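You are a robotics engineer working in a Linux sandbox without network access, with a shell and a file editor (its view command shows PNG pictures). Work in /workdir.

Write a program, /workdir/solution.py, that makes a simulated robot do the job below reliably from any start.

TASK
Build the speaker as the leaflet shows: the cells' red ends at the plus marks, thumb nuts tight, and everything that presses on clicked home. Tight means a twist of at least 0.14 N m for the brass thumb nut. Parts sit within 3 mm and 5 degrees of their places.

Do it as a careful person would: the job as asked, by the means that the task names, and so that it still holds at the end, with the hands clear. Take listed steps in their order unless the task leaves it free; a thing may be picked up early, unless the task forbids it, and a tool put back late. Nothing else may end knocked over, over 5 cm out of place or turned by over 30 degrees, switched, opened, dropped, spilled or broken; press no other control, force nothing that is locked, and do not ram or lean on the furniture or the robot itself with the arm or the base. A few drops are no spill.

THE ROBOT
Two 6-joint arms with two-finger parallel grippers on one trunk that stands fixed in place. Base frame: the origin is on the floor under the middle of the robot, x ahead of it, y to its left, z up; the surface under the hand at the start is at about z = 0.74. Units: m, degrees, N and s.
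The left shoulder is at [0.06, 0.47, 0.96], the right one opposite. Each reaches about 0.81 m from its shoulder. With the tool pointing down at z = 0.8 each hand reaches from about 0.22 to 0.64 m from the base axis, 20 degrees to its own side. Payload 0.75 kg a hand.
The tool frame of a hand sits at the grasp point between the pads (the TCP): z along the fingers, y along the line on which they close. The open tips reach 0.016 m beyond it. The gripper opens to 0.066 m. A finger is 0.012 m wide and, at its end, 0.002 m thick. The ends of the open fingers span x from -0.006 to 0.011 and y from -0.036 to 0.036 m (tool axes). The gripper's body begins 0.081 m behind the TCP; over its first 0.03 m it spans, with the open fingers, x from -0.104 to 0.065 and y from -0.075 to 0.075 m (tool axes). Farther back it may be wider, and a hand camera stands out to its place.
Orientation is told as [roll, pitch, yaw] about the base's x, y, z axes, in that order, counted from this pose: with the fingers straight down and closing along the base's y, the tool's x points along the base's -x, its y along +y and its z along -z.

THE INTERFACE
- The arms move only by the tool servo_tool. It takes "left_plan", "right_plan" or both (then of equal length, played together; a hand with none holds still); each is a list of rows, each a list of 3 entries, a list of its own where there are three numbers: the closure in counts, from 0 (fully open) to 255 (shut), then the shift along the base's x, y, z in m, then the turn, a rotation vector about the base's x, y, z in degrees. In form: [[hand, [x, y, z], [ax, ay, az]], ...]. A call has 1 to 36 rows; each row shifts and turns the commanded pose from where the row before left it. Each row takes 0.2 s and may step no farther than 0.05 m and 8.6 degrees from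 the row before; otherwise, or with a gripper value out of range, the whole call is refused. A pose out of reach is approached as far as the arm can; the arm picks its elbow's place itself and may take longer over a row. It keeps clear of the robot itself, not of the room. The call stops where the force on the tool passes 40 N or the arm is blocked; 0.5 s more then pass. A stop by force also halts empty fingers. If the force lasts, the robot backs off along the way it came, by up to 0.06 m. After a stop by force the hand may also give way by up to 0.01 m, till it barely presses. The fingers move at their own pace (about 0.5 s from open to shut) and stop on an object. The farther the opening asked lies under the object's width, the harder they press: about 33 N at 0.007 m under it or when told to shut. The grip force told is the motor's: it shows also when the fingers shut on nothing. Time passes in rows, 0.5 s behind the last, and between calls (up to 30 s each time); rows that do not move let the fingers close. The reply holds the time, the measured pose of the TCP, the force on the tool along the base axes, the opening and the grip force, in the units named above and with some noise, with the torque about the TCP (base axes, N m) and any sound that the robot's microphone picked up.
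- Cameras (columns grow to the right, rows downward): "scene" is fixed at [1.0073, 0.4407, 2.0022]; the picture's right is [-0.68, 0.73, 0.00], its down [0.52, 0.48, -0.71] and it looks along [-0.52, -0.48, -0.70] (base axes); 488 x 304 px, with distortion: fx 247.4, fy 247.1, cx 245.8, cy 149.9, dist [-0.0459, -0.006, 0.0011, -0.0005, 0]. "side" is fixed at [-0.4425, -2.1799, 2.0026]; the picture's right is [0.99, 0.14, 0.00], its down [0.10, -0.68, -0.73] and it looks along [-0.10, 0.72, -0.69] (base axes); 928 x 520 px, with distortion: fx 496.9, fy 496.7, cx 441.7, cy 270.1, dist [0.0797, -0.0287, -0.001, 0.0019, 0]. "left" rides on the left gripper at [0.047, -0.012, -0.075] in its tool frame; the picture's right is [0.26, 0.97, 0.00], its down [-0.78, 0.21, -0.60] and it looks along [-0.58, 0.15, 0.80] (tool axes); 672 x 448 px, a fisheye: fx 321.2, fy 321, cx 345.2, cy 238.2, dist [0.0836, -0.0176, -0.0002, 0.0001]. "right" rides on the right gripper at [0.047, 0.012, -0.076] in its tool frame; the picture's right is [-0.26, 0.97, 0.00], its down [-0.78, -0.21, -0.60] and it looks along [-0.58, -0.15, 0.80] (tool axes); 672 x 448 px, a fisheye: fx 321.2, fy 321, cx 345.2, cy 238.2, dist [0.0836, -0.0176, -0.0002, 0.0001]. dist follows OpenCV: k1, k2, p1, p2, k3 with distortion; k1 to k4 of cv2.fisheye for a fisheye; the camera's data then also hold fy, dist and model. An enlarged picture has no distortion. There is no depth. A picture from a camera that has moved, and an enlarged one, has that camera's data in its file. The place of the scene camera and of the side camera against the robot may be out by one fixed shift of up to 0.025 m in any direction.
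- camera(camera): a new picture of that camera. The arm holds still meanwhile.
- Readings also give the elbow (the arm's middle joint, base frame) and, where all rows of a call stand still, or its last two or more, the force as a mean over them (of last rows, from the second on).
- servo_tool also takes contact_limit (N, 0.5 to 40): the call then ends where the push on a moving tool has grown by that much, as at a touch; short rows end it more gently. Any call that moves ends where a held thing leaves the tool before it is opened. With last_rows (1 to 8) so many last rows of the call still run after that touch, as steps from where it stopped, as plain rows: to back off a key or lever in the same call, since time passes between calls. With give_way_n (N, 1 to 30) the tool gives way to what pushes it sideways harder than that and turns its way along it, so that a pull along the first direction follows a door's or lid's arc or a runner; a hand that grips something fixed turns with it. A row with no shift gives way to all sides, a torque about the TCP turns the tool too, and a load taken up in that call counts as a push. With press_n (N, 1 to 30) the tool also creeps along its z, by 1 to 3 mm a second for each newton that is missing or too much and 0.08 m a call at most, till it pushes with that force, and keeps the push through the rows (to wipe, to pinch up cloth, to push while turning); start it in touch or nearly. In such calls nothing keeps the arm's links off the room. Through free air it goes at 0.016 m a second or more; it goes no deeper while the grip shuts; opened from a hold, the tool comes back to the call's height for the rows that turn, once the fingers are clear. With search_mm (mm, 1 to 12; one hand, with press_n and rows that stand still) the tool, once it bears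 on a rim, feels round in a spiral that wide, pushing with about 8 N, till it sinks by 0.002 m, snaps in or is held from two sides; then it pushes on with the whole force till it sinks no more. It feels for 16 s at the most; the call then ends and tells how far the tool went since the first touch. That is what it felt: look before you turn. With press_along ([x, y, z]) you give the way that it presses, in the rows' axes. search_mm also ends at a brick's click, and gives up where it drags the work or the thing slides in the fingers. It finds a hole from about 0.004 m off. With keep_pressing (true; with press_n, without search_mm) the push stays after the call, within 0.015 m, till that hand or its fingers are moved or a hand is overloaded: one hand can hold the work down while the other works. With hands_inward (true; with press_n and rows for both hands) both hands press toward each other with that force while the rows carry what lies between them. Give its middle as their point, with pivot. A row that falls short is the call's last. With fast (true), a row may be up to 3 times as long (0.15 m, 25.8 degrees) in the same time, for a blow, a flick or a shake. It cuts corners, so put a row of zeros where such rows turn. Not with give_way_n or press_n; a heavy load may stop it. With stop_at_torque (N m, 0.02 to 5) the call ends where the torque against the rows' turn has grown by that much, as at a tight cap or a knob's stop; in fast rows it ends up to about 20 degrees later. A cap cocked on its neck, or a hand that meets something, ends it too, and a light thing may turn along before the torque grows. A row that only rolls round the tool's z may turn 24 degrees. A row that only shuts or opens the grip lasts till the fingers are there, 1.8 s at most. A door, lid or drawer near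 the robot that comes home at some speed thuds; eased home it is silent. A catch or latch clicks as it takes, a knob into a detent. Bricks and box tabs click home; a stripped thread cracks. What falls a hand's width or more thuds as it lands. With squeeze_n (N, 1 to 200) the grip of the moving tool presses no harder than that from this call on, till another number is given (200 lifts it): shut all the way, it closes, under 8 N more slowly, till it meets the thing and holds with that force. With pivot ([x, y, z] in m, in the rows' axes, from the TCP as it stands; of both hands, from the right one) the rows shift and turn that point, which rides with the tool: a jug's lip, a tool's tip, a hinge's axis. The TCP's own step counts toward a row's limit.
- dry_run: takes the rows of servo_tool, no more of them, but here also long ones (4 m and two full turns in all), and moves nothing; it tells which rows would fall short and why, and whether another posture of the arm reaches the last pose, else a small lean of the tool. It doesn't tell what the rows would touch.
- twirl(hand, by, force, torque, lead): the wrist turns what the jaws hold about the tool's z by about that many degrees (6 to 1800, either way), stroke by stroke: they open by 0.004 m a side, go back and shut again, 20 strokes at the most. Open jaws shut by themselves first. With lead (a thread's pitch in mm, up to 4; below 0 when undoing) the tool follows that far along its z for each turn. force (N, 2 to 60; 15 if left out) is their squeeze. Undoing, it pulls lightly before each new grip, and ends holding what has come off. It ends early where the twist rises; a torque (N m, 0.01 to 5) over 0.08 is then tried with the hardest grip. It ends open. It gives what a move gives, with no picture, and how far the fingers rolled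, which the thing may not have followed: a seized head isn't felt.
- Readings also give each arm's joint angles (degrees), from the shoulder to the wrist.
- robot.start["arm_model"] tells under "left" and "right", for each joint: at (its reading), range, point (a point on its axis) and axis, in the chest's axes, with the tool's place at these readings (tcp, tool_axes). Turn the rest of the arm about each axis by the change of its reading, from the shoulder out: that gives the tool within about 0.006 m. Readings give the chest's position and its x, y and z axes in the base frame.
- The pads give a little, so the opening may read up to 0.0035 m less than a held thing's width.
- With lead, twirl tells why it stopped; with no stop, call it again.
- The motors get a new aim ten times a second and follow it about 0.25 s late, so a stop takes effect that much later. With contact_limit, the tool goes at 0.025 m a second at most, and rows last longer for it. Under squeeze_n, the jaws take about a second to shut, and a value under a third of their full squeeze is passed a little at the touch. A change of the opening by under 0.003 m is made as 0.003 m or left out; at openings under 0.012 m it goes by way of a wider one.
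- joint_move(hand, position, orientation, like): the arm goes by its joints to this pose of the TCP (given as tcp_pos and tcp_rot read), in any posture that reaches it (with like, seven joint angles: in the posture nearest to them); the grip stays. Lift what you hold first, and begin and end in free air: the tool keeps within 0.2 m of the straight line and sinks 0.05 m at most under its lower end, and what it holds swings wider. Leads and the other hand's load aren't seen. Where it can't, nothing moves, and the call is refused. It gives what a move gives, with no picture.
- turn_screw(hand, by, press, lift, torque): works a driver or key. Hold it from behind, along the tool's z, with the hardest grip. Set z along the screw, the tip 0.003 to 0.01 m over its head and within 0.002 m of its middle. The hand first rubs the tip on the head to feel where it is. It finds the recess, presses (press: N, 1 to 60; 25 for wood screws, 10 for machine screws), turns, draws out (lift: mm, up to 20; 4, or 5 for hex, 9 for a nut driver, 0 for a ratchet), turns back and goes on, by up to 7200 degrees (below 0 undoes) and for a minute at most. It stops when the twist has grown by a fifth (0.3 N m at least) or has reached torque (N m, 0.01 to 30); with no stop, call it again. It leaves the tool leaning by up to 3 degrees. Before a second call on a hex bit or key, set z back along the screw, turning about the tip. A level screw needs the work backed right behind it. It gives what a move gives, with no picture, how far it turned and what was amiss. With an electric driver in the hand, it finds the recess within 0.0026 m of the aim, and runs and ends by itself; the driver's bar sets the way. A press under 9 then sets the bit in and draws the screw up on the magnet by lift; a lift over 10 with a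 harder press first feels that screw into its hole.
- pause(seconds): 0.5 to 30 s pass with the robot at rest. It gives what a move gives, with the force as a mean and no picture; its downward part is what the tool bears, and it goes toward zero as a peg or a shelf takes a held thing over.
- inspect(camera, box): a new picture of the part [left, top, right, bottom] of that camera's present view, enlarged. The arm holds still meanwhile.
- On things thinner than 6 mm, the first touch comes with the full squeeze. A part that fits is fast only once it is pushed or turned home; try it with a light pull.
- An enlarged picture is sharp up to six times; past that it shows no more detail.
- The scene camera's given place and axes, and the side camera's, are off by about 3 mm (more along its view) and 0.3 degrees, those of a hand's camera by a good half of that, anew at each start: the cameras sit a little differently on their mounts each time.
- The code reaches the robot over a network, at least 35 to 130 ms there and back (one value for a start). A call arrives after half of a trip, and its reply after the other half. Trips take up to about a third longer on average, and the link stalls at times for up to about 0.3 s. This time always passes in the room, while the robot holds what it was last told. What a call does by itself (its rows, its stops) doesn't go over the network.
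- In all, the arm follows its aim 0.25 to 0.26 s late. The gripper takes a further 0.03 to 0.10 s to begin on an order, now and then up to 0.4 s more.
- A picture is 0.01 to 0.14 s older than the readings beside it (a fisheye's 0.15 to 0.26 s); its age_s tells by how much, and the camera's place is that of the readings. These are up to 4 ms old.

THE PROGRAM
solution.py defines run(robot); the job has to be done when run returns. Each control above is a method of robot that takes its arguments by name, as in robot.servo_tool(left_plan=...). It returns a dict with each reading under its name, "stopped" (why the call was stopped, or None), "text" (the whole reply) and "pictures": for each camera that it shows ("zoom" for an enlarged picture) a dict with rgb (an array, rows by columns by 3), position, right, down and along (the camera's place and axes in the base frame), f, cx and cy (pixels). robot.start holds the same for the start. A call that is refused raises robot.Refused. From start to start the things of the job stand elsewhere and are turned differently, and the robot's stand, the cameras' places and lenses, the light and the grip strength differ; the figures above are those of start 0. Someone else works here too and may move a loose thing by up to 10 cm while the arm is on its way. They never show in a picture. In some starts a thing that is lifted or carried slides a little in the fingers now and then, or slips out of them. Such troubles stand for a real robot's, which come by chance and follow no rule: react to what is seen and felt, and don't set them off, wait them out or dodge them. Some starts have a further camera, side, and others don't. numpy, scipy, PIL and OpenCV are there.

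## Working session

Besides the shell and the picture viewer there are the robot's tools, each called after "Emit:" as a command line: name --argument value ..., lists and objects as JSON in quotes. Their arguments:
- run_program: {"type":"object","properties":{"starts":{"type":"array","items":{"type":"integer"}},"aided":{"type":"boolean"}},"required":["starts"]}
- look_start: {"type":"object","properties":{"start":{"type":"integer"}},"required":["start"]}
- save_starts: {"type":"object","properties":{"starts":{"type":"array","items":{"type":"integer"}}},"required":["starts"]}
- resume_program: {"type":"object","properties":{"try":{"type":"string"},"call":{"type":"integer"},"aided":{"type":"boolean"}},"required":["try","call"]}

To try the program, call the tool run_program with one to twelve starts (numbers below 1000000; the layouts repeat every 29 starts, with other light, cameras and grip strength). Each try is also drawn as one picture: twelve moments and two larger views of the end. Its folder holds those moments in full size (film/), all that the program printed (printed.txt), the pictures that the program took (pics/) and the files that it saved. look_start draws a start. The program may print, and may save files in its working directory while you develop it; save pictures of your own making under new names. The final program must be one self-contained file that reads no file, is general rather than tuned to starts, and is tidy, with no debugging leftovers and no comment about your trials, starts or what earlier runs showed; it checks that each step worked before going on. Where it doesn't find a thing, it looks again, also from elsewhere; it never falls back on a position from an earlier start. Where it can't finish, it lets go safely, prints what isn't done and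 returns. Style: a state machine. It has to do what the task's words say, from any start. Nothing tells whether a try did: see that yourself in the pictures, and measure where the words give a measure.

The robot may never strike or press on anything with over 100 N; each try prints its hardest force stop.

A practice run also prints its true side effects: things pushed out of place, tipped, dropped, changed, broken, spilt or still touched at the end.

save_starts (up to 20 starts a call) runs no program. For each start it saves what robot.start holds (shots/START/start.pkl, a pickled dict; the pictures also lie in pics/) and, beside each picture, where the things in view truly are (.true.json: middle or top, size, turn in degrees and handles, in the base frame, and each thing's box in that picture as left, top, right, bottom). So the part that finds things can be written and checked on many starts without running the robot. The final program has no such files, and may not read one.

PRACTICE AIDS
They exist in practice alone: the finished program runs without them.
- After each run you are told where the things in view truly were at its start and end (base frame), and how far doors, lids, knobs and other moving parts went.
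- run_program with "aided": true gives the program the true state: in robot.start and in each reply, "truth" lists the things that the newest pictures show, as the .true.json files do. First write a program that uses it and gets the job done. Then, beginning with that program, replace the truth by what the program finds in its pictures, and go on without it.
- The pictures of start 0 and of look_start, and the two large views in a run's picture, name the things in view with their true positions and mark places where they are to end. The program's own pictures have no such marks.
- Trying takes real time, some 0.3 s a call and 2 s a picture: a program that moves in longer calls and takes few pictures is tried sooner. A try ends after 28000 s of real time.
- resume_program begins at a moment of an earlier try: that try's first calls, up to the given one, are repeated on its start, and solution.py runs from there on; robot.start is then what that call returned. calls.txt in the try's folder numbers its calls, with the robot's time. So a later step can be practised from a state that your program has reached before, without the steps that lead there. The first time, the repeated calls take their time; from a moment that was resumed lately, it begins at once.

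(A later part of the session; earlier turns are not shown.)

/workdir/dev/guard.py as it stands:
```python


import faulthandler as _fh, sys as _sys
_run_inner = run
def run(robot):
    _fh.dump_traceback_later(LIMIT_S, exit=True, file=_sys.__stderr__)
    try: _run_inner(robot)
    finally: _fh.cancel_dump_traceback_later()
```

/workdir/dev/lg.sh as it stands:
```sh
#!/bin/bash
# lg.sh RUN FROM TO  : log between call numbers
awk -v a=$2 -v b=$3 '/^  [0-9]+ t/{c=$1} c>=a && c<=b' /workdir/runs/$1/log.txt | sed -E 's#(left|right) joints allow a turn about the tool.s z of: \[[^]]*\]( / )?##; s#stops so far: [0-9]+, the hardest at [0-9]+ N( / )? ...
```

Emit:
resume_program --try "018_start19" --call 233

```text
start 19: the program ran to its end; ended at 425 s after 87 calls; force stops 1, the hardest at 40 N; side effects: none; picture: runs/025_start19/film.png
truly, at the start (base frame, m): speaker shell middle [0.473, -0.011, 0.77], turned -86.0 degrees; amplifier board middle [0.305, 0.396, 0.77], turned -48.0 degrees; speaker front panel middle [0.499, 0.328, 0.76], turned -84.0 degrees; speaker driver middle [0.542, -0.258, 0.763], turned -89.0 degrees; speaker driver middle [0.543, -0.378, 0.763], turned -89.0 degrees; lithium cell middle [0.429, 0.251, 0.753], turned -84.0 degrees; lithium cell middle [0.381, 0.246, 0.753], turned -84.0 degrees; brass thumb nut middle [0.309, 0.336, 0.75], turned 96.0 degrees; brass thumb nut middle [0.315, 0.278, 0.75], turned 96.0 degrees; brass thumb nut middle [0.321, 0.221, 0.75], turned 96.0 degrees; round grille middle [0.457, -0.259, 0.752], turned 91.0 degrees; tweeter middle [0.399, -0.224, 0.755], turned 97.0 degrees; round grille middle [0.458, -0.379, 0.752], turned 91.0 degrees; tweeter middle [0.391, -0.39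, 0.755], turned 91.0 degrees; volume knob middle [0.391, -0.32, 0.753], turned 91.0 degrees; green button cap middle [0.338, -0.376, 0.751], turned 91.0 degrees
truly, at the end (base frame, m): speaker shell middle [0.292, -0.005, 0.77], turned -93.0 degrees; amplifier board middle [0.292, -0.005, 0.784], turned -92.0 degrees; speaker front panel middle [0.292, -0.005, 0.788], turned -93.0 degrees; speaker driver middle [0.542, -0.258, 0.763], turned -89.0 degrees; speaker driver middle [0.543, -0.378, 0.763], turned -89.0 degrees; lithium cell middle [0.274, -0.004, 0.759], turned -93.0 degrees; brass thumb nut middle [0.314, 0.279, 0.75], turned 96.0 degrees; brass thumb nut middle [0.256, 0.114, 0.802], turned -3.0 degrees; round grille middle [0.457, -0.259, 0.752], turned 91.0 degrees; tweeter middle [0.399, -0.224, 0.755], turned 97.0 degrees; round grille middle [0.458, -0.379, 0.752], turned 91.0 degrees; tweeter middle [0.391, -0.39, 0.755], turned 91.0 degrees; volume knob middle [0.391, -0.32, 0.753], turned 91.0 degrees; green button cap middle [0.338, -0.376, 0.751], turned 91.0 degrees; white button cap middle [0.345, -0.242, 0.751], turned 166.0 degrees; orange button cap middle [0.338, -0.321, 0.751], turned 91.0 degrees
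Not done: thumb nut, thumb nut, thumb nut, driver, driver, grille, grille, tweeter, tweeter, volume knob, green cap, white cap, orange cap
calls 320 pics 8 sim 425 real 165
```

```bash
cd /workdir; dev/lg.sh 025_start19 236 330 330 | grep -v -E "^(left|right)_|^chest|^time" | awk '/STATE insert.*panel/,/STATE check/' | tail -32 | cut -c1-200; echo ....;  dev/lg.sh 025_start19 236 330 330 | awk '/STATE place.*nut/,0'; python3 dev/vw.py 025_start19 "[-3,-2,-1]" 560 3
```

```text
....
STATE place call 285 step 4 thumb nut left t376 real96
 286 t378 l n6 d[-72.4 -112.7 56.8] -> p[256.2 110.9 871.2] F[-3.8 7.4 0.6] T[-0.15 -0.13 -0.02] o20.8 g33 
 287 t380 l n4 d[-1.9 2.2 -27.5] -> p[256.9 109.8 847.2] F[-0.1 -1.2 3.] T[0.15 0.16 0.04] o20.8 g33 
 view 4 left call 288 (258.6 104.0 849.6 | 0.2 -0.4 -60.0)
 pin thumb nut s0.98 a0.98 sh0.79 t1.00 (259.3 103.3 832.4 | -0.5 1.2 -60.9) d[-0.77 -0.11 -0. 0.73 -0.86 1.43]
 pin front panel s0.72 a0.72 sh0.59 t1.00 (292.0 -4.7 792.6 | -0.2 0.6 -90.8) d[-0.22 -0.1 0.04 1.2 -0.7 3.26]
 pin stud s0.57 a0.57 sh1.00 t1.00 (252.7 113.1 795.2 | -0.2 0.6 -90.8) d[0. -0. 0. 0.13 0.16 0.01]
 289 t381 l n4 d[-7. 10.1 -17.4] -> p[250.2 119.6 830.] F[0.5 0. 3.3] T[0.03 0.02 -0.04] o20.8 g33 
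 view 5 left call 290 (252.3 114.1 832.7 | -0.1 0.2 -66.1)
 pin thumb nut s0.98 a0.98 sh0.81 t1.00 (252.9 113.5 815.3 | -0.1 0.5 -60.8) d[0.11 0.02 0. 0.05 -0. -0.15]
 pin front panel s1.00 a1.00 sh0.33 t0.70 (292.1 -4.6 793.1 | -0.3 0.8 -90.8) d[-0.17 -0.11 -0.01 0.17 0.06 0.47]
STATE insert call 290 step 4 thumb nut left t381 real103
 291 t382 l n2 d[0.2 0.2 -6.8] -> p[250. 119.4 822.6] F[0.8 -1.1 3.3] T[0.16 0.1 0.] o20.8 g32 
 292 t383 l n2 d[2.2 -0.7 7.7] -> p[249.5 121.7 819.9] F[4.2 -5.3 -5.3] T[-0.18 0.01 0.07] o20.8 g33 
 293 t384 l n2 d[0. -2.1 -0.6] -> p[248.9 121.3 820.] F[0.7 -0.6 -4.7] T[-0.1 -0.13 -0.06] o20.8 g33 
 294 t385 l n2 d[1.7 -0.6 2.] -> p[249.5 121.7 820.6] F[-0.2 0.3 -5.7] T[-0.22 -0.01 0.08] o20.8 g32 
 295 t386 l n2 d[-0.9 -0.8 -2.7] -> p[250. 119.5 821.8] F[-1.5 2. -2.5] T[0.03 -0.07 -0.06] o20.8 g33 
 296 t387 l n2 d[-0.3 2.8 2.1] -> p[250.1 119.5 821.9] F[4.1 -6.8 -3.9] T[-0.01 0.07 0.04] o20.8 g32 
 297 t388 l n2 d[-0.9 1.8 -2.2] -> p[249.8 121.7 821.1] F[2.6 -3.6 -4.] T[-0.22 -0.05 0.07] o20.8 g33 
 298 t389 l n2 d[0.8 -3.6 -1.2] -> p[249.2 120.9 821.3] F[-0.7 0.3 -2.1] T[0.25 0.05 -0.07] o20.8 g33 
 299 t390 l n2 d[0.7 0.9 -2.1] -> p[249.8 119.8 821.1] F[1.1 -1.1 0.3] T[0.22 0.06 -0.05] o20.8 g33 
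 above [-0.27 -0.09 -0.09 -0.21 -0.9 -2.04]
 300 t391 l n2 d[-1. 2.8 -5.3] -> p[250.2 120.1 819.4] F[0.1 0.5 2.5] T[0.02 0.06 0.08] o20.8 g33 
 301 t392 l n2 d[-1.3 0.5 -3.2] -> p[249.8 120.5 817.4] F[-0.6 -1.1 3.4] T[0.14 0.18 0.04] o20.8 g33 
 302 t393 l n2 d[1.4 -1.7 -1.8] -> p[249.4 120.5 815.1] F[-2.9 4.6 6.9] T[0.09 -0.03 -0.05] o20.8 g33 
 303 t394 l n2 d[-0.1 2.5 -4.2] -> p[249.4 120.5 815.1] F[-1. 0.8 15.7] T[0.18 0.18 0.1] o20.8 g33 
 left 5.5 miss [-0.11 0. -0.08 -0.55 -0.33 5.48]
STATE screw call 303 step 4 thumb nut left t394 real121
 304 t395 l n3 d[-3.3 1.3 0.3] -> p[249.4 120.6 815.1] F[0. -1.3 11.9] T[0.07 0.03 -0.01] o20.8 g33 
 left 5.5 miss [-0.55 -0.24] joints [61.47 24.04 106.51 0.17 51.49 2.81]
 305 t398 l n14 d[-0.1 0.1 0.] -> p[240.5 118.2 812.6] F[0.6 -0.7 -0.4] T[0.13 0.08 0.02] o0.0 g26 stopped in row 13 (left hand): the held thing left the tool; the commanded pose is now the measured one
 left 2.9 miss [-9.61 -1.01] joints [63.2 24.79 105.86 -0.87 52.78 93.52]
 306 t401 l n8 d[-2.5 4.6 -8.6] -> p[237.2 119.4 810.] F[-2.7 1.1 6.8] T[-0.06 -0.18 -0.05] o0.0 g26 
 left 0.3 miss [-12.84 -0.43] joints [63.18 25.13 105.94 0.03 53.12 48.02]
 307 t403 l n8 d[-3.2 1.2 -2.5] -> p[233.2 123.3 804.6] F[-4.3 5.5 2.8] T[-0.2 -0.2 -0.06] o0.0 g26 
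 left -5.2 miss [-17.44 3.07] joints [62.94 26.05 105.82 1.24 54.21 2.13]
 308 t405 l n8 d[-3.8 3.8 -5.2] -> p[231.2 128.5 798.3] F[-4.2 7. 2.] T[-0.12 -0.18 -0.09] o0.0 g26 
 left -11.6 miss [-20.46 8.5] joints [62.53 27.55 104.99 1.92 56.3 -43.78]
 309 t407 l n8 d[-1.9 5.1 -6.1] -> p[230.8 141.2 798.4] F[-10.2 21.3 24.] T[-0.7 -0.66 0.48] o0.0 g26 
 left -11.4 miss [-21.79 22.35] joints [61.74 28.17 104.48 1.71 60.17 -86.09]
 310 t409 l n8 d[-0.3 12.4 0.4] -> p[244.4 155. 800.8] F[-0.6 16.9 19.8] T[-0.86 -0.23 0.45] o0.0 g25 
 left -8.9 miss [-8.33 37.5] joints [59.52 28.52 103.72 0.24 63.01 -128.79]
 311 t411 l n6 d[15.6 9.5 10.3] -> p[243.9 155.3 802.8] F[-2.8 6.7 2.1] T[-0.15 -0.14 -0.07] o0.0 g26 
 left -6.9 miss [-8.99 38.27] joints [59.82 29.1 102.49 -0.26 65.2 -128.6]
 view 6 left call 312 (248.3 148.1 804.5 | -6.7 12.5 67.5)
 313 t412 l n4 d[1.1 -2.4 8.] -> p[246. 154.6 809.4] F[-2.3 5.2 -0.6] T[-0.22 -0.02 0.07] o0.0 g26 
 left -0.4 miss [-7. 37.97] joints [59.81 29.1 101.08 -0.71 67.57 -127.99]
 314 t414 l n3 d[-0.9 1.7 1.] -> p[245.7 154.9 812.3] F[-4.3 8. 1.7] T[-0.23 -0.05 0.05] o0.0 g26 
 left 2.5 miss [-7.51 38.74] joints [59.95 29.69 99.72 -0.93 69.98 -127.59]
 315 t416 twirl l n0 d {'by': 1800, 'torque': 0.2, 'lead': 1.0}-> p[245.8 154.7 812.3] F[-1.7 3.4 1.6] T[-0.1 0.05 0.06] o0.0 g26 fingers rolled: 0.0 / strokes: 0 / stopped: the jaws are shut, and hold nothing
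 left 2.5 miss [-7.41 38.54] joints [59.96 29.7 99.68 -0.93 69.97 -127.59]
 316 t418 twirl l n0 d {'by': 1800, 'torque': 0.2, 'lead': 1.0}-> p[245.8 154.6 812.3] F[-1.1 1.9 2.] T[-0.05 0.01 0.11] o0.0 g26 fingers rolled: 0.0 / strokes: 0 / stopped: the jaws are shut, and hold nothing
 left 2.5 miss [-7.42 38.45] joints [59.96 29.71 99.67 -0.93 69.97 -127.59]
 317 t419 l n4 d[0. 0. 0.] -> p[248. 156.9 814.9] F[-0.7 1.2 0.8] T[0.16 -0.02 -0.09] o14.3 g0 stopped in row 1 (left hand): the force on the tool passed its limit at 40 N (the readings are from after the stop); the commanded pose is now the measured one
 318 t420 l n4 d[1. -2.3 53.3] -> p[246.3 156.3 858.] F[1.2 -0.6 -6.1] T[-0.17 -0.07 0.] o33.4 g0 
STATE check call 318 step 4 thumb nut left t420 real161
 319 t425 l n21 d[31.2 -62.1 23.2] -> p[276.4 93.1 883.4] F[-1.4 1.4 -1.1] T[0.2 0.01 -0.04] o33.4 g0 
 view 7 left call 320 (278.1 88.1 884.8 | -0.0 2.5 -117.2)
 pin front panel s0.22 a0.22 sh0.84 t1.00 (292.7 -5.2 791.6 | -0.2 0.8 -90.7) d[0.01 0.06 0.12 0.58 -0.62 -1.5]
 pin thumb nut s0.18 a0.29 sh1.00 t0.33 (254.2 114.8 793.0 | 0.6 2.7 -90.7) d[-1.86 0.8 -0.03 1.12 2.46 -0.77]
STATE choose call 320 step 4 thumb nut left t425 real165
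!! Not done: thumb nut, thumb nut, thumb nut, driver, driver, grille, grille, tweeter, tweeter, volume knob, green cap, white cap, orange cap
!! calls 320 pics 8 sim 425 real 165
```

View /tmp/a.png

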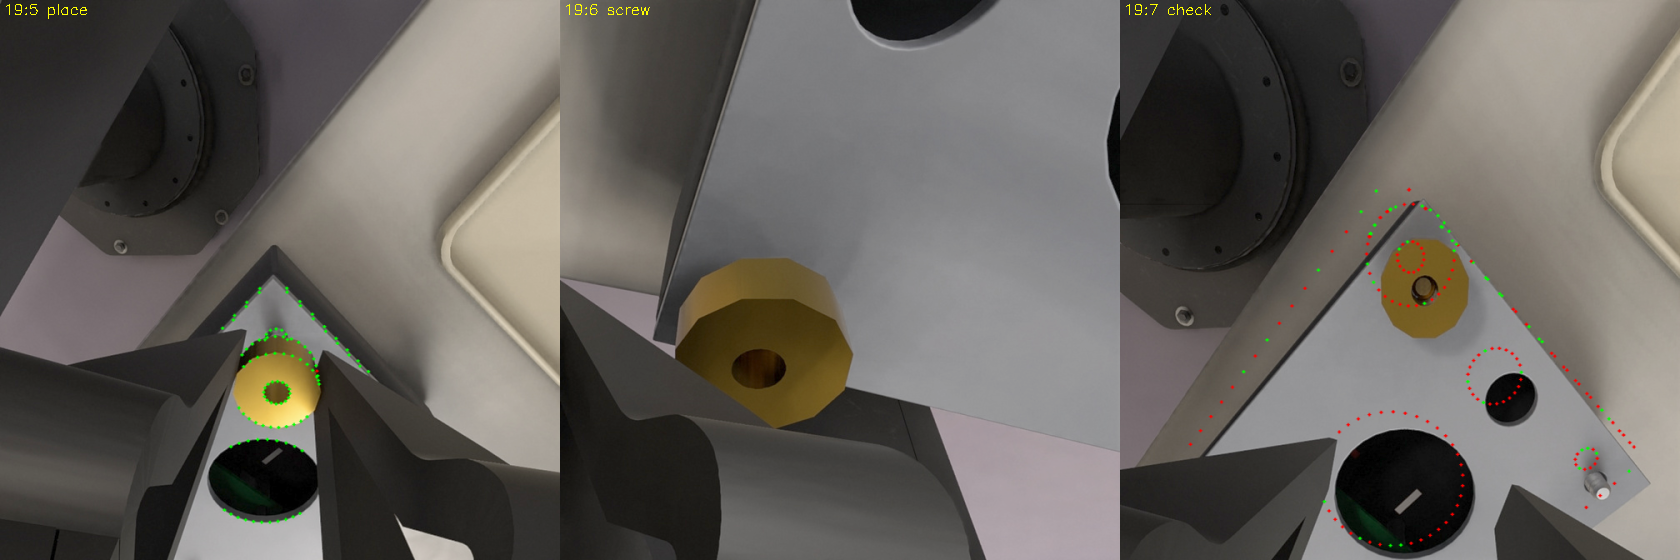

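```bash
cd /workdir; ls; wc -l src/*.py; cat build.sh; cat src/h_job.py
```

```text
__pycache__
build.sh
dev
mont.py
pics
runs
shots
solution.py
src
start0
summ.py
summ.txt
   80 src/a_geom.py
  107 src/b1_shape.py
  200 src/b2_kit.py
  232 src/c_arm.py
  190 src/d_view.py
  155 src/e_eye.py
  148 src/f_plan.py
  151 src/g_bench.py
  442 src/h_job.py
 1705 total
#!/bin/bash
# build.sh LIMIT_S dev-files...   (LIMIT_S=0: final build, no guard)
cd /workdir; L=$1; shift
cat src/*.py "$@" > solution.py
if [ "$L" != 0 ]; then sed "s/LIMIT_S/$L/" dev/guard.py >> solution.py; fi
grep -n "while " solution.py; python3 -m py_compile solution.py && wc -l solution.py


# ---------------------------------------------------------------- the job

MOST_STATES, MOST_TRIES, MOST_TROUBLES = 400, 6, 30
PRESS_FORCES = (5, 9, 13, 17, 21, 25)
PATCH = (0.10, 0.16)
NUT_TORQUE, NUT_PITCH = 0.2, 1.0


class Job:
    """The state machine: each state does its work, checks it, and returns the name of the next."""

    def __init__(self, robot):
        self.robot = robot
        self.arms = {side: Arm(robot, side) for side in ("left", "right")}
        self.left, self.right = self.arms.values()
        self.left.partner, self.right.partner = self.right, self.left
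        self.eyes = {arm: Eye(arm) for arm in self.arms.values()}
        self.bench = Bench()
        self.arm = self.left
        self.step = self.item = self.grip = self.spot = None
        self.state = "prepare"
        self.troubles = self.drags = 0

    def run(self):
        for _ in range(MOST_STATES):
            if self.state == "finish":
                break
            self.advance()
        self.finish()

    def advance(self):
        try:
            self.state = getattr(self, self.state)()
        except (Trouble, self.robot.Refused) as trouble:
            print(f"{self.state}: {trouble}")
            self.troubles += 1
            self.state = "recover" if self.troubles < MOST_TROUBLES else "finish"

    # ------------------------------------------------------------ helpers

    @property
    def eye(self):
        return self.eyes[self.arm]

    def park(self, arm):
        goal = tool_pose((0.35, 0.93 * arm.shoulder[1], 0.99), 0.0)
        if arm.miss(goal)[0] > 0.03:
            arm.travel(goal)

    def use(self, arm):
        self.park(arm.partner)
        self.arm = arm

    def view_of(self, centre, extent, distance, swing=0.0, lean=0.0):
        """Goes to look at a region from above."""
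        self.arm.travel(self.eye.lookout(centre, distance, swing * DEG, lean * DEG))
        return self.eye.look(around(centre, *extent))

    def view_patch(self, centre, extent=PATCH, distance=0.28, heading=0.0):
        return self.view_of(centre, extent, distance, heading - self.arm.bearing(centre) / DEG)

    def first_sight(self, shape, region, level, turns, wanted=1):
        """Finds things of a shape in a wide region, looking from several places if need be."""
        for offset, swing in (((0, 0), 0), ((-0.08, 0), 30), ((0.08, 0), -30), ((0, 0.1), 0), ((0, -0.1), 0)):
            centre = np.array([*np.add(region, offset), level])
            view = self.view_patch(centre, (0.2, 0.27), 0.38, swing)
            found = [seen for seen in discover(view, shape, centre, (0.17, 0.2), turns) if seen.score > 0.45]
            if found:
                return found
        raise Trouble(f"the {shape.name} is nowhere to be seen")

    def study(self, shape, guess, level, angles=SURVEY_ANGLES):
        """Looks at a level thing from several sides and calibrates the arm by it; gives its pose and the views."""
        name, views = f"{shape.name} {len(self.eye.landmarks)}", []
        for distance, swing, lean in angles:
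            view = self.view_of(carry(guess, shape.middle), np.ptp(carry(guess, shape.corners), axis=0)[:2] / 2 + 0.03, distance, swing, lean)
            centre = np.r_[guess[:2, 3], level]
            turns = yaw_of(guess) + np.arange(-8, 9, 2) * DEG * (shape.round_about is None)
            found = discover(view, shape, centre, (0.04, 0.04), np.unique(turns), 2)
            if found and found[0].score > 0.45:
                self.eye.note(name, found[0], level, shape.round_about is not None)
                views.append((view, found[0].pose))
                guess = self.eye.calibrate()[name]
        if len(views) < 2:
            raise Trouble(f"the {shape.name} does not show clearly")
        return guess, views

    # ------------------------------------------------------------ getting to know the table

    def prepare(self):
        for arm in sorted(self.arms.values(), key=lambda arm: arm.pose[2, 3]):
            self.park(arm)
        for eye in self.eyes.values():
            eye.arm.send([], 2)
            eye.learn_mount()
        return "survey"

    def survey(self):
        """Calibrates each arm by a big part in its tray and by the shell, which also ties the two together."""
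        bench, angles = self.bench, ((0.3, 0, 0), *SURVEY_ANGLES)
        shells, facing = [], 0.0
        for arm, part, region in ((self.left, PANEL, PANEL_REGION), (self.right, GRILLE, GRILLE_REGION)):
            self.use(arm)
            found = self.first_sight(part.shape, region, part.rest, np.arange(-115, -64, 3) * DEG if part is PANEL else [0.0])
            self.study(part.shape, levelled(found[0].pose), part.rest, angles)
            guess = shells[0] if shells else self.first_sight(SHELL, SHELL_REGION, TABLE_Z, np.arange(0, 180, 3) * DEG)[0].pose
            shell, views = self.study(SHELL, levelled(guess), TABLE_Z, angles)
            shells.append(shell)
            facing += sum(bench.faces_right_way(view, pose) for view, pose in views)
        self.tie_arms(*shells)
        places = {arm: eye.calibrate() for arm, eye in self.eyes.items()}
        (panel, bench.shell), (grille, _) = (list(places[arm].values())[-2:] for arm in (self.left, self.right))
        if facing < 0:
            bench.shell = bench.shell @ frame(about_z(np.pi))
        bench.enter(Item(PANEL, Sighting(panel, 1, 1, 1)))
        bench.trays["left"] = frame(about_z(yaw_of(panel) + np.pi / 2), (*panel[:2, 3], TABLE_Z)) @ shift(x=-0.095)
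        bench.trays["right"] = shift(*grille[:2, 3], TABLE_Z)
        self.place_right_tray()
        return "take_stock"

    def tie_arms(self, left_shell, right_shell):
        """Turns each arm about its shoulder till both see the shell in one place."""
        columns = [np.r_[1.0, np.cross(UP, shell[:3, 3] - arm.shoulder)[:2]] * sign
                   for arm, shell, sign in ((self.left, left_shell, 1), (self.right, right_shell, -1))]
        weights = 1 / np.array([0.4 * DEG, 2 * MM, 2 * MM])
        turns = np.linalg.lstsq(np.r_[np.transpose(columns) * weights[:, None], np.eye(2) / (2 * DEG)],
                                np.r_[gap(right_shell, left_shell)[2:5] * weights, 0, 0], rcond=None)[0]
        for arm, angle in zip((self.left, self.right), turns):
            arm.errors[0] += angle * arm.axes[0, 2]

    def place_right_tray(self):
        """The right tray lies under the two grilles."""
        self.use(self.right)
        centre = self.bench.trays["right"][:3, 3]
        view = self.view_patch(centre, (0.11, 0.2), 0.3)
        self.bench.take_in(view, centre, (0.1, 0.19), (GRILLE, DRIVER))
        grilles = sorted((item.pose[:2, 3] for item in self.bench.stock if item.part is GRILLE), key=lambda place: place[1])
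        if len(grilles) == 2:
            across = grilles[1] - grilles[0]
            yaw = np.clip(np.arctan2(-across[0], across[1]), -12 * DEG, 12 * DEG)
            self.bench.trays["right"] = frame(about_z(yaw), (*np.mean(grilles, axis=0), TABLE_Z)) @ shift(x=-0.02)

    def take_stock(self):
        bench = self.bench
        for side, centre in sorted(bench.patches()[0], key=lambda patch: patch[0] == "left"):
            self.use(self.arms[side])
            parts = [part for part in bench.wanted() if part is not PANEL]
            bench.take_in(self.view_patch(centre), centre, PATCH, parts)
        near = np.array([bench.trays["left"][0, 3] - 0.21, bench.trays["left"][1, 3] - 0.25, TABLE_Z])
        bench.find_table_edge(self.view_of(near, (0.09, 0.17), 0.3))
        return "shift_shell"

    def search(self):
        """Looks over the table again for the part that is next, nearest first and each time from another side."""
        bench, part = self.bench, self.step.part
        near, far = bench.patches()
        home = "left" if part in (CELL, BOARD, PANEL, NUT) else "right"
        start = bench.trays[home][:3, 3] if self.item is None or self.item.part is not part else self.item.pose[:3, 3]
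        patches = [(self.arm.side, start)] * (self.item is not None and self.item.part is part)
        patches += sorted(near, key=lambda patch: np.linalg.norm(patch[1] - start)) + far
        for side, centre in patches:
            self.use(self.arms[side])
            centre = np.r_[centre[:2], TRAY_Z]
            view = self.view_patch(centre, np.add(PATCH, 0.1 * (part is PANEL)), 0.28 + 0.1 * (part is PANEL), (0, 25, -25)[self.step.tries % 3])
            bench.take_in(view, centre, PATCH, [part])
            if any(item.part is part for item in bench.stock):
                break
        return "choose"

    def find_speaker(self):
        """Finds the shell again, also if it has been moved."""
        bench = self.bench
        centre = carry(bench.shell, SHELL.middle)
        for extent, distance, swing in ((0.025, 0.27, 0), (0.11, 0.36, 20), (0.11, 0.36, -30)):
            view = self.view_of(centre, np.ptp(carry(bench.shell, SHELL.corners), axis=0)[:2] / 2 + extent, distance, swing)
            seen = bench.sight_speaker(view, 5)
            if seen.score < FOUND:
                seat = shift(z=PANEL_SEAT * MM * bench.closed)
                turns = yaw_of(bench.shell) + np.arange(-45, 46, 3) * DEG
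                found = discover(view, PANEL.shape if bench.closed else SHELL, (bench.shell @ seat)[:3, 3], (0.12, 0.12), turns)
                if found and found[0].score > seen.score:
                    seen = found[0]
                    seen.pose = seen.pose @ inverse(seat)
            if seen.score > 0.45:
                bench.shell = frame(about_z(yaw_of(seen.pose)), (*seen.pose[:2, 3], TABLE_Z))
                return seen.pose
        raise Trouble("the shell does not show clearly")

    def shift_shell(self):
        """Slides the shell by its wall to where both hands reach it well."""
        bench = self.bench
        goal = bench.best_place(self.left, self.right)
        now, best = shell_trouble(np.array([bench.shell, goal]), self.left, self.right, bench.table_edge)
        plan = now > max(best + 0.008, 0) and self.drags < 7 and plan_drag(
            [self.left, self.right], bench.shell, goal, bench.obstacles(), bench.table_edge)
        if not plan:
            return "settle_in"
        self.drags += 1
        arm, grip, poses = plan
        self.use(arm)
        arm.set_opening(0.02)
        arm.travel(arm.within_reach(shift(z=HOVER + 0.02) @ bench.shell @ grip))
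        seen = bench.sight_speaker(self.eye.look(around(carry(bench.shell, grip[:3, 3]), 0.09, 0.09)), 5)
        if seen.score > 0.45 and np.abs(gap(seen.pose, bench.shell)[3:]).max() < 0.015:
            self.close_on(seen.pose @ grip, 0.024, 2.8 * MM)
            height = (arm.pose @ inverse(grip))[2, 3] - TABLE_Z
            free = arm.move(*(shift(z=height) @ poses[1:] @ grip), pace=0.015, rests=3)
            bench.shell = frame(about_z(yaw_of(arm.pose @ inverse(grip))), (*(arm.pose @ inverse(grip))[:2, 3], TABLE_Z))
            arm.require(free, arm.pose, np.inf)
            self.let_go(0.02)
        self.find_speaker()
        return "shift_shell"

    def settle_in(self):
        """Calibrates both arms once more, from close by, where the work is done."""
        shells = {}
        for arm in (self.right, self.left):
            self.use(arm)
            shells[arm] = self.study(SHELL, self.bench.shell, TABLE_Z, CLOSE_ANGLES)[0]
        self.tie_arms(shells[self.left], shells[self.right])
        self.eyes[self.right].calibrate()
        self.bench.shell = list(self.eye.calibrate().values())[-1]
        return "choose"

    # ------------------------------------------------------------ handling

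    def close_on(self, tool, depth, width):
        """Goes down round a thing from this far above, and shuts the fingers on it."""
        arm, above = self.arm, shift(z=depth) @ tool
        arm.require(arm.move(above, pace=0.015), above, 0.012)
        arm.settle(above, 0.8 * MM)
        left = arm.glide(tool, 0.006)
        if left > 3.5 * MM:
            raise Trouble("the fingers came down on something")
        if arm.lift > TOUCH_FORCE or left > 1 * MM:
            arm.bear_down(0)
        else:
            arm.settle(tool, 1.0 * MM, 2)
        arm.set_opening(0)
        if not -4.5 * MM < arm.opening - width < 2 * MM:
            raise Trouble("the fingers did not shut on the part")

    def let_go(self, width):
        arm = self.arm
        arm.set_opening(width)
        above = arm.within_reach(shift(z=HOVER) @ arm.pose)
        arm.require(arm.move(shift(z=0.018) @ arm.pose, above, pace=0.015, rests=0), above, np.inf)

    def choose(self):
        """Takes the leaflet's next step and plans which hand does it, and whether the other must hand the part over."""
        bench = self.bench
        self.step = step = next((step for step in bench.steps if not step.done), None)
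        if step is None or step.tries >= MOST_TRIES:
            return "finish"
        step.tries += 1
        part, target = step.part, bench.shell @ step.seat
        items = [item for item in bench.stock if item.part is part]
        if not items:
            return "search"
        leans = LEANS[:1] if part is NUT else LEANS
        plans = [(*plan_grip(arm, part, item.pose, target, bench.loose(item) + bench.built(), bench.built(), leans), arm, item, None)
                 for item in items for arm in self.arms.values()]
        if part.round and min(plan[0] for plan in plans) > 1.5:
            for spot in bench.resting_spots(part):
                things = bench.loose() + bench.built()
                onward = {arm: plan_grip(arm, part, spot, target, things, bench.built(), leans)[0] for arm in self.arms.values()}
                last = min(onward, key=onward.get)
                for item in items if np.isfinite(onward[last]) else ():
                    cost, grip, picked = plan_grip(last.partner, part, item.pose, spot, bench.loose(item) + bench.built(), things)
                    plans.append((cost + onward[last] + 1.0, grip, picked, last.partner, item, spot))
        cost, self.grip, picked, arm, self.item, self.spot = min(plans, key=lambda plan: plan[0])
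        if not np.isfinite(cost):
            raise Trouble(f"no hand reaches both the {part.name} and its place")
        self.item.pose = picked
        self.use(arm)
        return "pick"

    def pick(self):
        arm, item, part = self.arm, self.item, self.item.part
        arm.set_opening(jaw_width(part))
        for across in (5, 2):
            before = item.pose
            arm.travel(self.peek_pose(part, item.pose @ self.grip, HOVER))
            view = self.eye.look(carry(item.pose, part.shape.corners * 1.0 + np.sign(part.shape.corners - part.shape.middle) * 0.015))
            seen = pinpoint(view, part.shape, item.pose, loose_spread(part, across), self.bench.loose(item))
            if seen.score < 0.45:
                self.bench.stock.remove(item)
                return "search"
            item.pose = seen.pose
            if np.abs(carry(before, part.shape.corners) - carry(item.pose, part.shape.corners)).max() < 4 * MM:
                break
        tool = item.pose @ self.grip
        self.close_on(tool, part.shape.corners[:, 2].max() - part.spot[2] + 4 * MM, part.width)
        self.bench.stock.remove(item)
        self.grip = inverse(item.pose) @ arm.pose
        self.grip = self.grip @ shift(y=carry(inverse(self.grip), part.spot)[1])
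        above = arm.within_reach(shift(z=HOVER) @ tool)
        arm.require(arm.move(shift(z=0.015) @ tool, above, pace=0.012, rests=0), above, np.inf)
        return "place" if self.spot is None else "set_down"

    def peek_pose(self, part, tool, height, aside=None):
        """Above a tool pose, and a little aside so that the camera sees past the fingers and the part."""
        if aside is None:
            aside = -unit(tool[:3, 0] * (1, 1, 0)) * min(part.shape.size[:2].min() / 2, 0.045)
        for share in (1.0, 0.8, 0.5, 0.0):
            pose = shift(*(aside * share + UP * height)) @ tool
            if self.arm.strain(pose) < 0.9:
                break
        return self.arm.within_reach(pose)

    def holds(self, part):
        return self.arm.closure == 255 and -4.5 * MM < self.arm.opening - part.width < 2.5 * MM

    def look_past_part(self, points):
        """A view of these points and of the held part, by which it corrects the grip."""
        arm, part = self.arm, self.step.part
        if not self.holds(part):
            raise Trouble(f"the {part.name} has left the fingers")
        corners = carry(arm.pose @ inverse(self.grip), np.clip(part.shape.corners, part.spot - 0.09, part.spot + 0.09))
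        view = self.eye.look(np.r_[corners, points])
        spread = np.array([1.0 * DEG, 3 * DEG, 0.7 * DEG, 2 * MM, 0.4 * MM, 1.5 * MM])
        seen = pinpoint(view, part.shape, arm.pose @ inverse(self.grip), spread, pivot=arm.pose @ shift(z=0.012))
        if seen.score > 0.35:
            self.grip = inverse(seen.pose) @ arm.pose
        view.covers.append((part.shape, arm.pose @ inverse(self.grip)))
        return view

    def set_down(self):
        """Leaves the part where the other hand reaches it."""
        arm, bench, part = self.arm, self.bench, self.step.part
        target = best_spin(arm, part, self.spot, self.grip, bench.loose() + bench.built(), part.width + 0.006)[1]
        arm.travel(self.peek_pose(part, target @ self.grip, HOVER))
        seen = bench.sight_speaker(self.look_past_part(around(target[:3, 3], 0.055, 0.055)), 4, target[:3, 3])
        if seen.score > 0.45 and target[2, 3] > TRAY_Z:
            target = seen.pose @ inverse(bench.shell) @ target
        above = shift(z=0.012) @ target @ self.grip
        arm.require(arm.move(above, pace=0.015), above, 0.012)
        arm.settle(above, 1.5 * MM)
        arm.glide(shift(z=-4 * MM) @ target @ self.grip)
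        arm.bear_down(0)
        self.item.pose = frame(target[:3, :3], (*(arm.pose @ inverse(self.grip))[:2, 3], self.spot[2, 3]))
        self.let_go(jaw_width(part))
        bench.stock.append(self.item)
        return "choose"

    def place(self):
        """Brings the part over its seat by what the camera shows of both."""
        arm, bench, step, part = self.arm, self.bench, self.step, self.step.part
        seat = inverse(bench.shell) @ best_spin(arm, part, bench.shell @ step.seat, self.grip, bench.built(), part.width + 0.006)[1]
        for k, across in enumerate((4, 1.0)[:1 if part is PANEL else 2]):
            tool, spot = bench.shell @ seat @ self.grip, carry(bench.shell @ seat, part.spot * (1, 1, 0))
            aside = bench.shell[:3, 0] * 0.085 if part is PANEL else None
            arm.travel(shift(z=part.entry + 0.01) @ tool if k else self.peek_pose(part, tool, part.entry + 0.028, aside))
            view = self.look_past_part(around(spot, 0.055, 0.055))
            seen = bench.sight_speaker(view, across, spot)
            if seen.score > 0.55 and seen.shown > 0.3:
                bench.shell = seen.pose
            elif not k:
                self.find_speaker()
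                raise Trouble(f"the seat of the {part.name} does not show clearly")
            if step.peg and not k:
                foot = bench.shell @ shift(*seat[:2, 3], PANEL_TOP * MM)
                peg = pinpoint(view, step.peg, foot, leeway(0.2, 0.1, 0.8, 0.3), bench.built()[1:], good=0.0)
                if peg.score > 0.5:
                    seat[:2, 3] = (inverse(bench.shell) @ peg.pose)[:2, 3]
        self.target = bench.shell @ seat
        return "insert"

    def insert(self):
        """Lowers the part; where it comes down on a rim, lifts it and tries a little to the side."""
        arm, part = self.arm, self.step.part
        arm.heard.clear()
        for k, offset in enumerate(np.r_[np.zeros((1, 3)), ring_points(1.5 * MM, 0, 6)[[0, 3, 1, 4, 2, 5]]]):
            tool = shift(*offset) @ self.target @ self.grip
            above = shift(z=part.entry + 3.5 * MM) @ tool
            arm.require(arm.move(above, pace=0.015), above, 0.012)
            arm.settle(above, 0.5 * MM, 8)
            say('   above', gap(arm.pose, above) / np.repeat([DEG, MM], 3))
            arm.glide(shift(z=-4 * MM) @ tool, 0.003)
            say('   left %.1f' % (self.height_left() / MM), 'miss', gap(self.arm.pose @ inverse(self.grip), self.target) / np.repeat([DEG, MM], 3))
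            if part is NUT:
                return "screw"
            if "snap" in arm.heard or self.height_left() < part.entry - 2.5 * MM:
                return "press"
        raise Trouble(f"the {part.name} does not go in")

    def height_left(self):
        """How far the held part still stands above its seat."""
        return (self.arm.pose @ inverse(self.grip) - self.target)[2, 3]

    def press(self):
        arm, part = self.arm, self.step.part
        for force in PRESS_FORCES if part.clicks else PRESS_FORCES[:1]:
            if "snap" in arm.heard or not arm.bear_down(force):
                break
            say('   left %.1f' % (self.height_left() / MM))
        arm.bear_down(0)
        say('   left %.1f' % (self.height_left() / MM), 'miss', gap(self.arm.pose @ inverse(self.grip), self.target) / np.repeat([DEG, MM], 3))
        self.let_go(min(part.width + 0.007, OPEN_WIDTH))
        return "check"

    def screw(self):
        arm = self.arm
        log = lambda: say('   left %.1f' % (self.height_left() / MM), 'miss', gap(self.arm.pose @ inverse(self.grip), self.target)[3:5] / MM, 'joints', arm.joints / DEG)
        roll = lambda a: np.r_[arm.forward(arm.joints)[0][:3, 2] * a * DEG, 0, 0, 0]
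        arm.bear_down(4); log()
        arm.bear_down(4, roll(-90)); log()
        for _ in range(5):
            arm.bear_down(4, roll(45)); log()
        arm.bear_down(0); log()
        self.eye.look(around(self.target[:3, 3], .03, .03))
        arm.bear_down(-3); log()
        arm.bear_down(0); log()
        if self.height_left() > 12 * MM: raise Trouble('came off')
        for _ in range(2):
            arm.take(self.robot.twirl(hand=arm.side, by=1800, torque=NUT_TORQUE, lead=NUT_PITCH)); log()
        self.let_go(jaw_width(NUT))
        return "check"

    def check(self):
        """Looks at the part in its seat from aslant."""
        arm, bench, step, part = self.arm, self.bench, self.step, self.step.part
        seat = bench.shell @ step.seat
        centre = carry(seat, part.shape.middle)
        view = self.view_of(centre, np.ptp(carry(seat, part.shape.corners), axis=0)[:2] / 2 + 0.035, 0.15 + part.shape.size[0] / 2)
        step.done = True
        seen = bench.sight_speaker(view, 3, centre)
        pinpoint(view, part.shape, seen.pose @ step.seat, leeway(3, 2, 1.5, 3), [thing for thing in bench.built() if thing[0] is not part.shape])
        return "choose"

    def recover(self):
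        return "finish"

    def finish(self):
        missing = [step.part.name for step in self.bench.steps if not step.done]
        print("Not done: " + ", ".join(missing) if missing else "The speaker is built.")


def run(robot):
    Job(robot).run()
```

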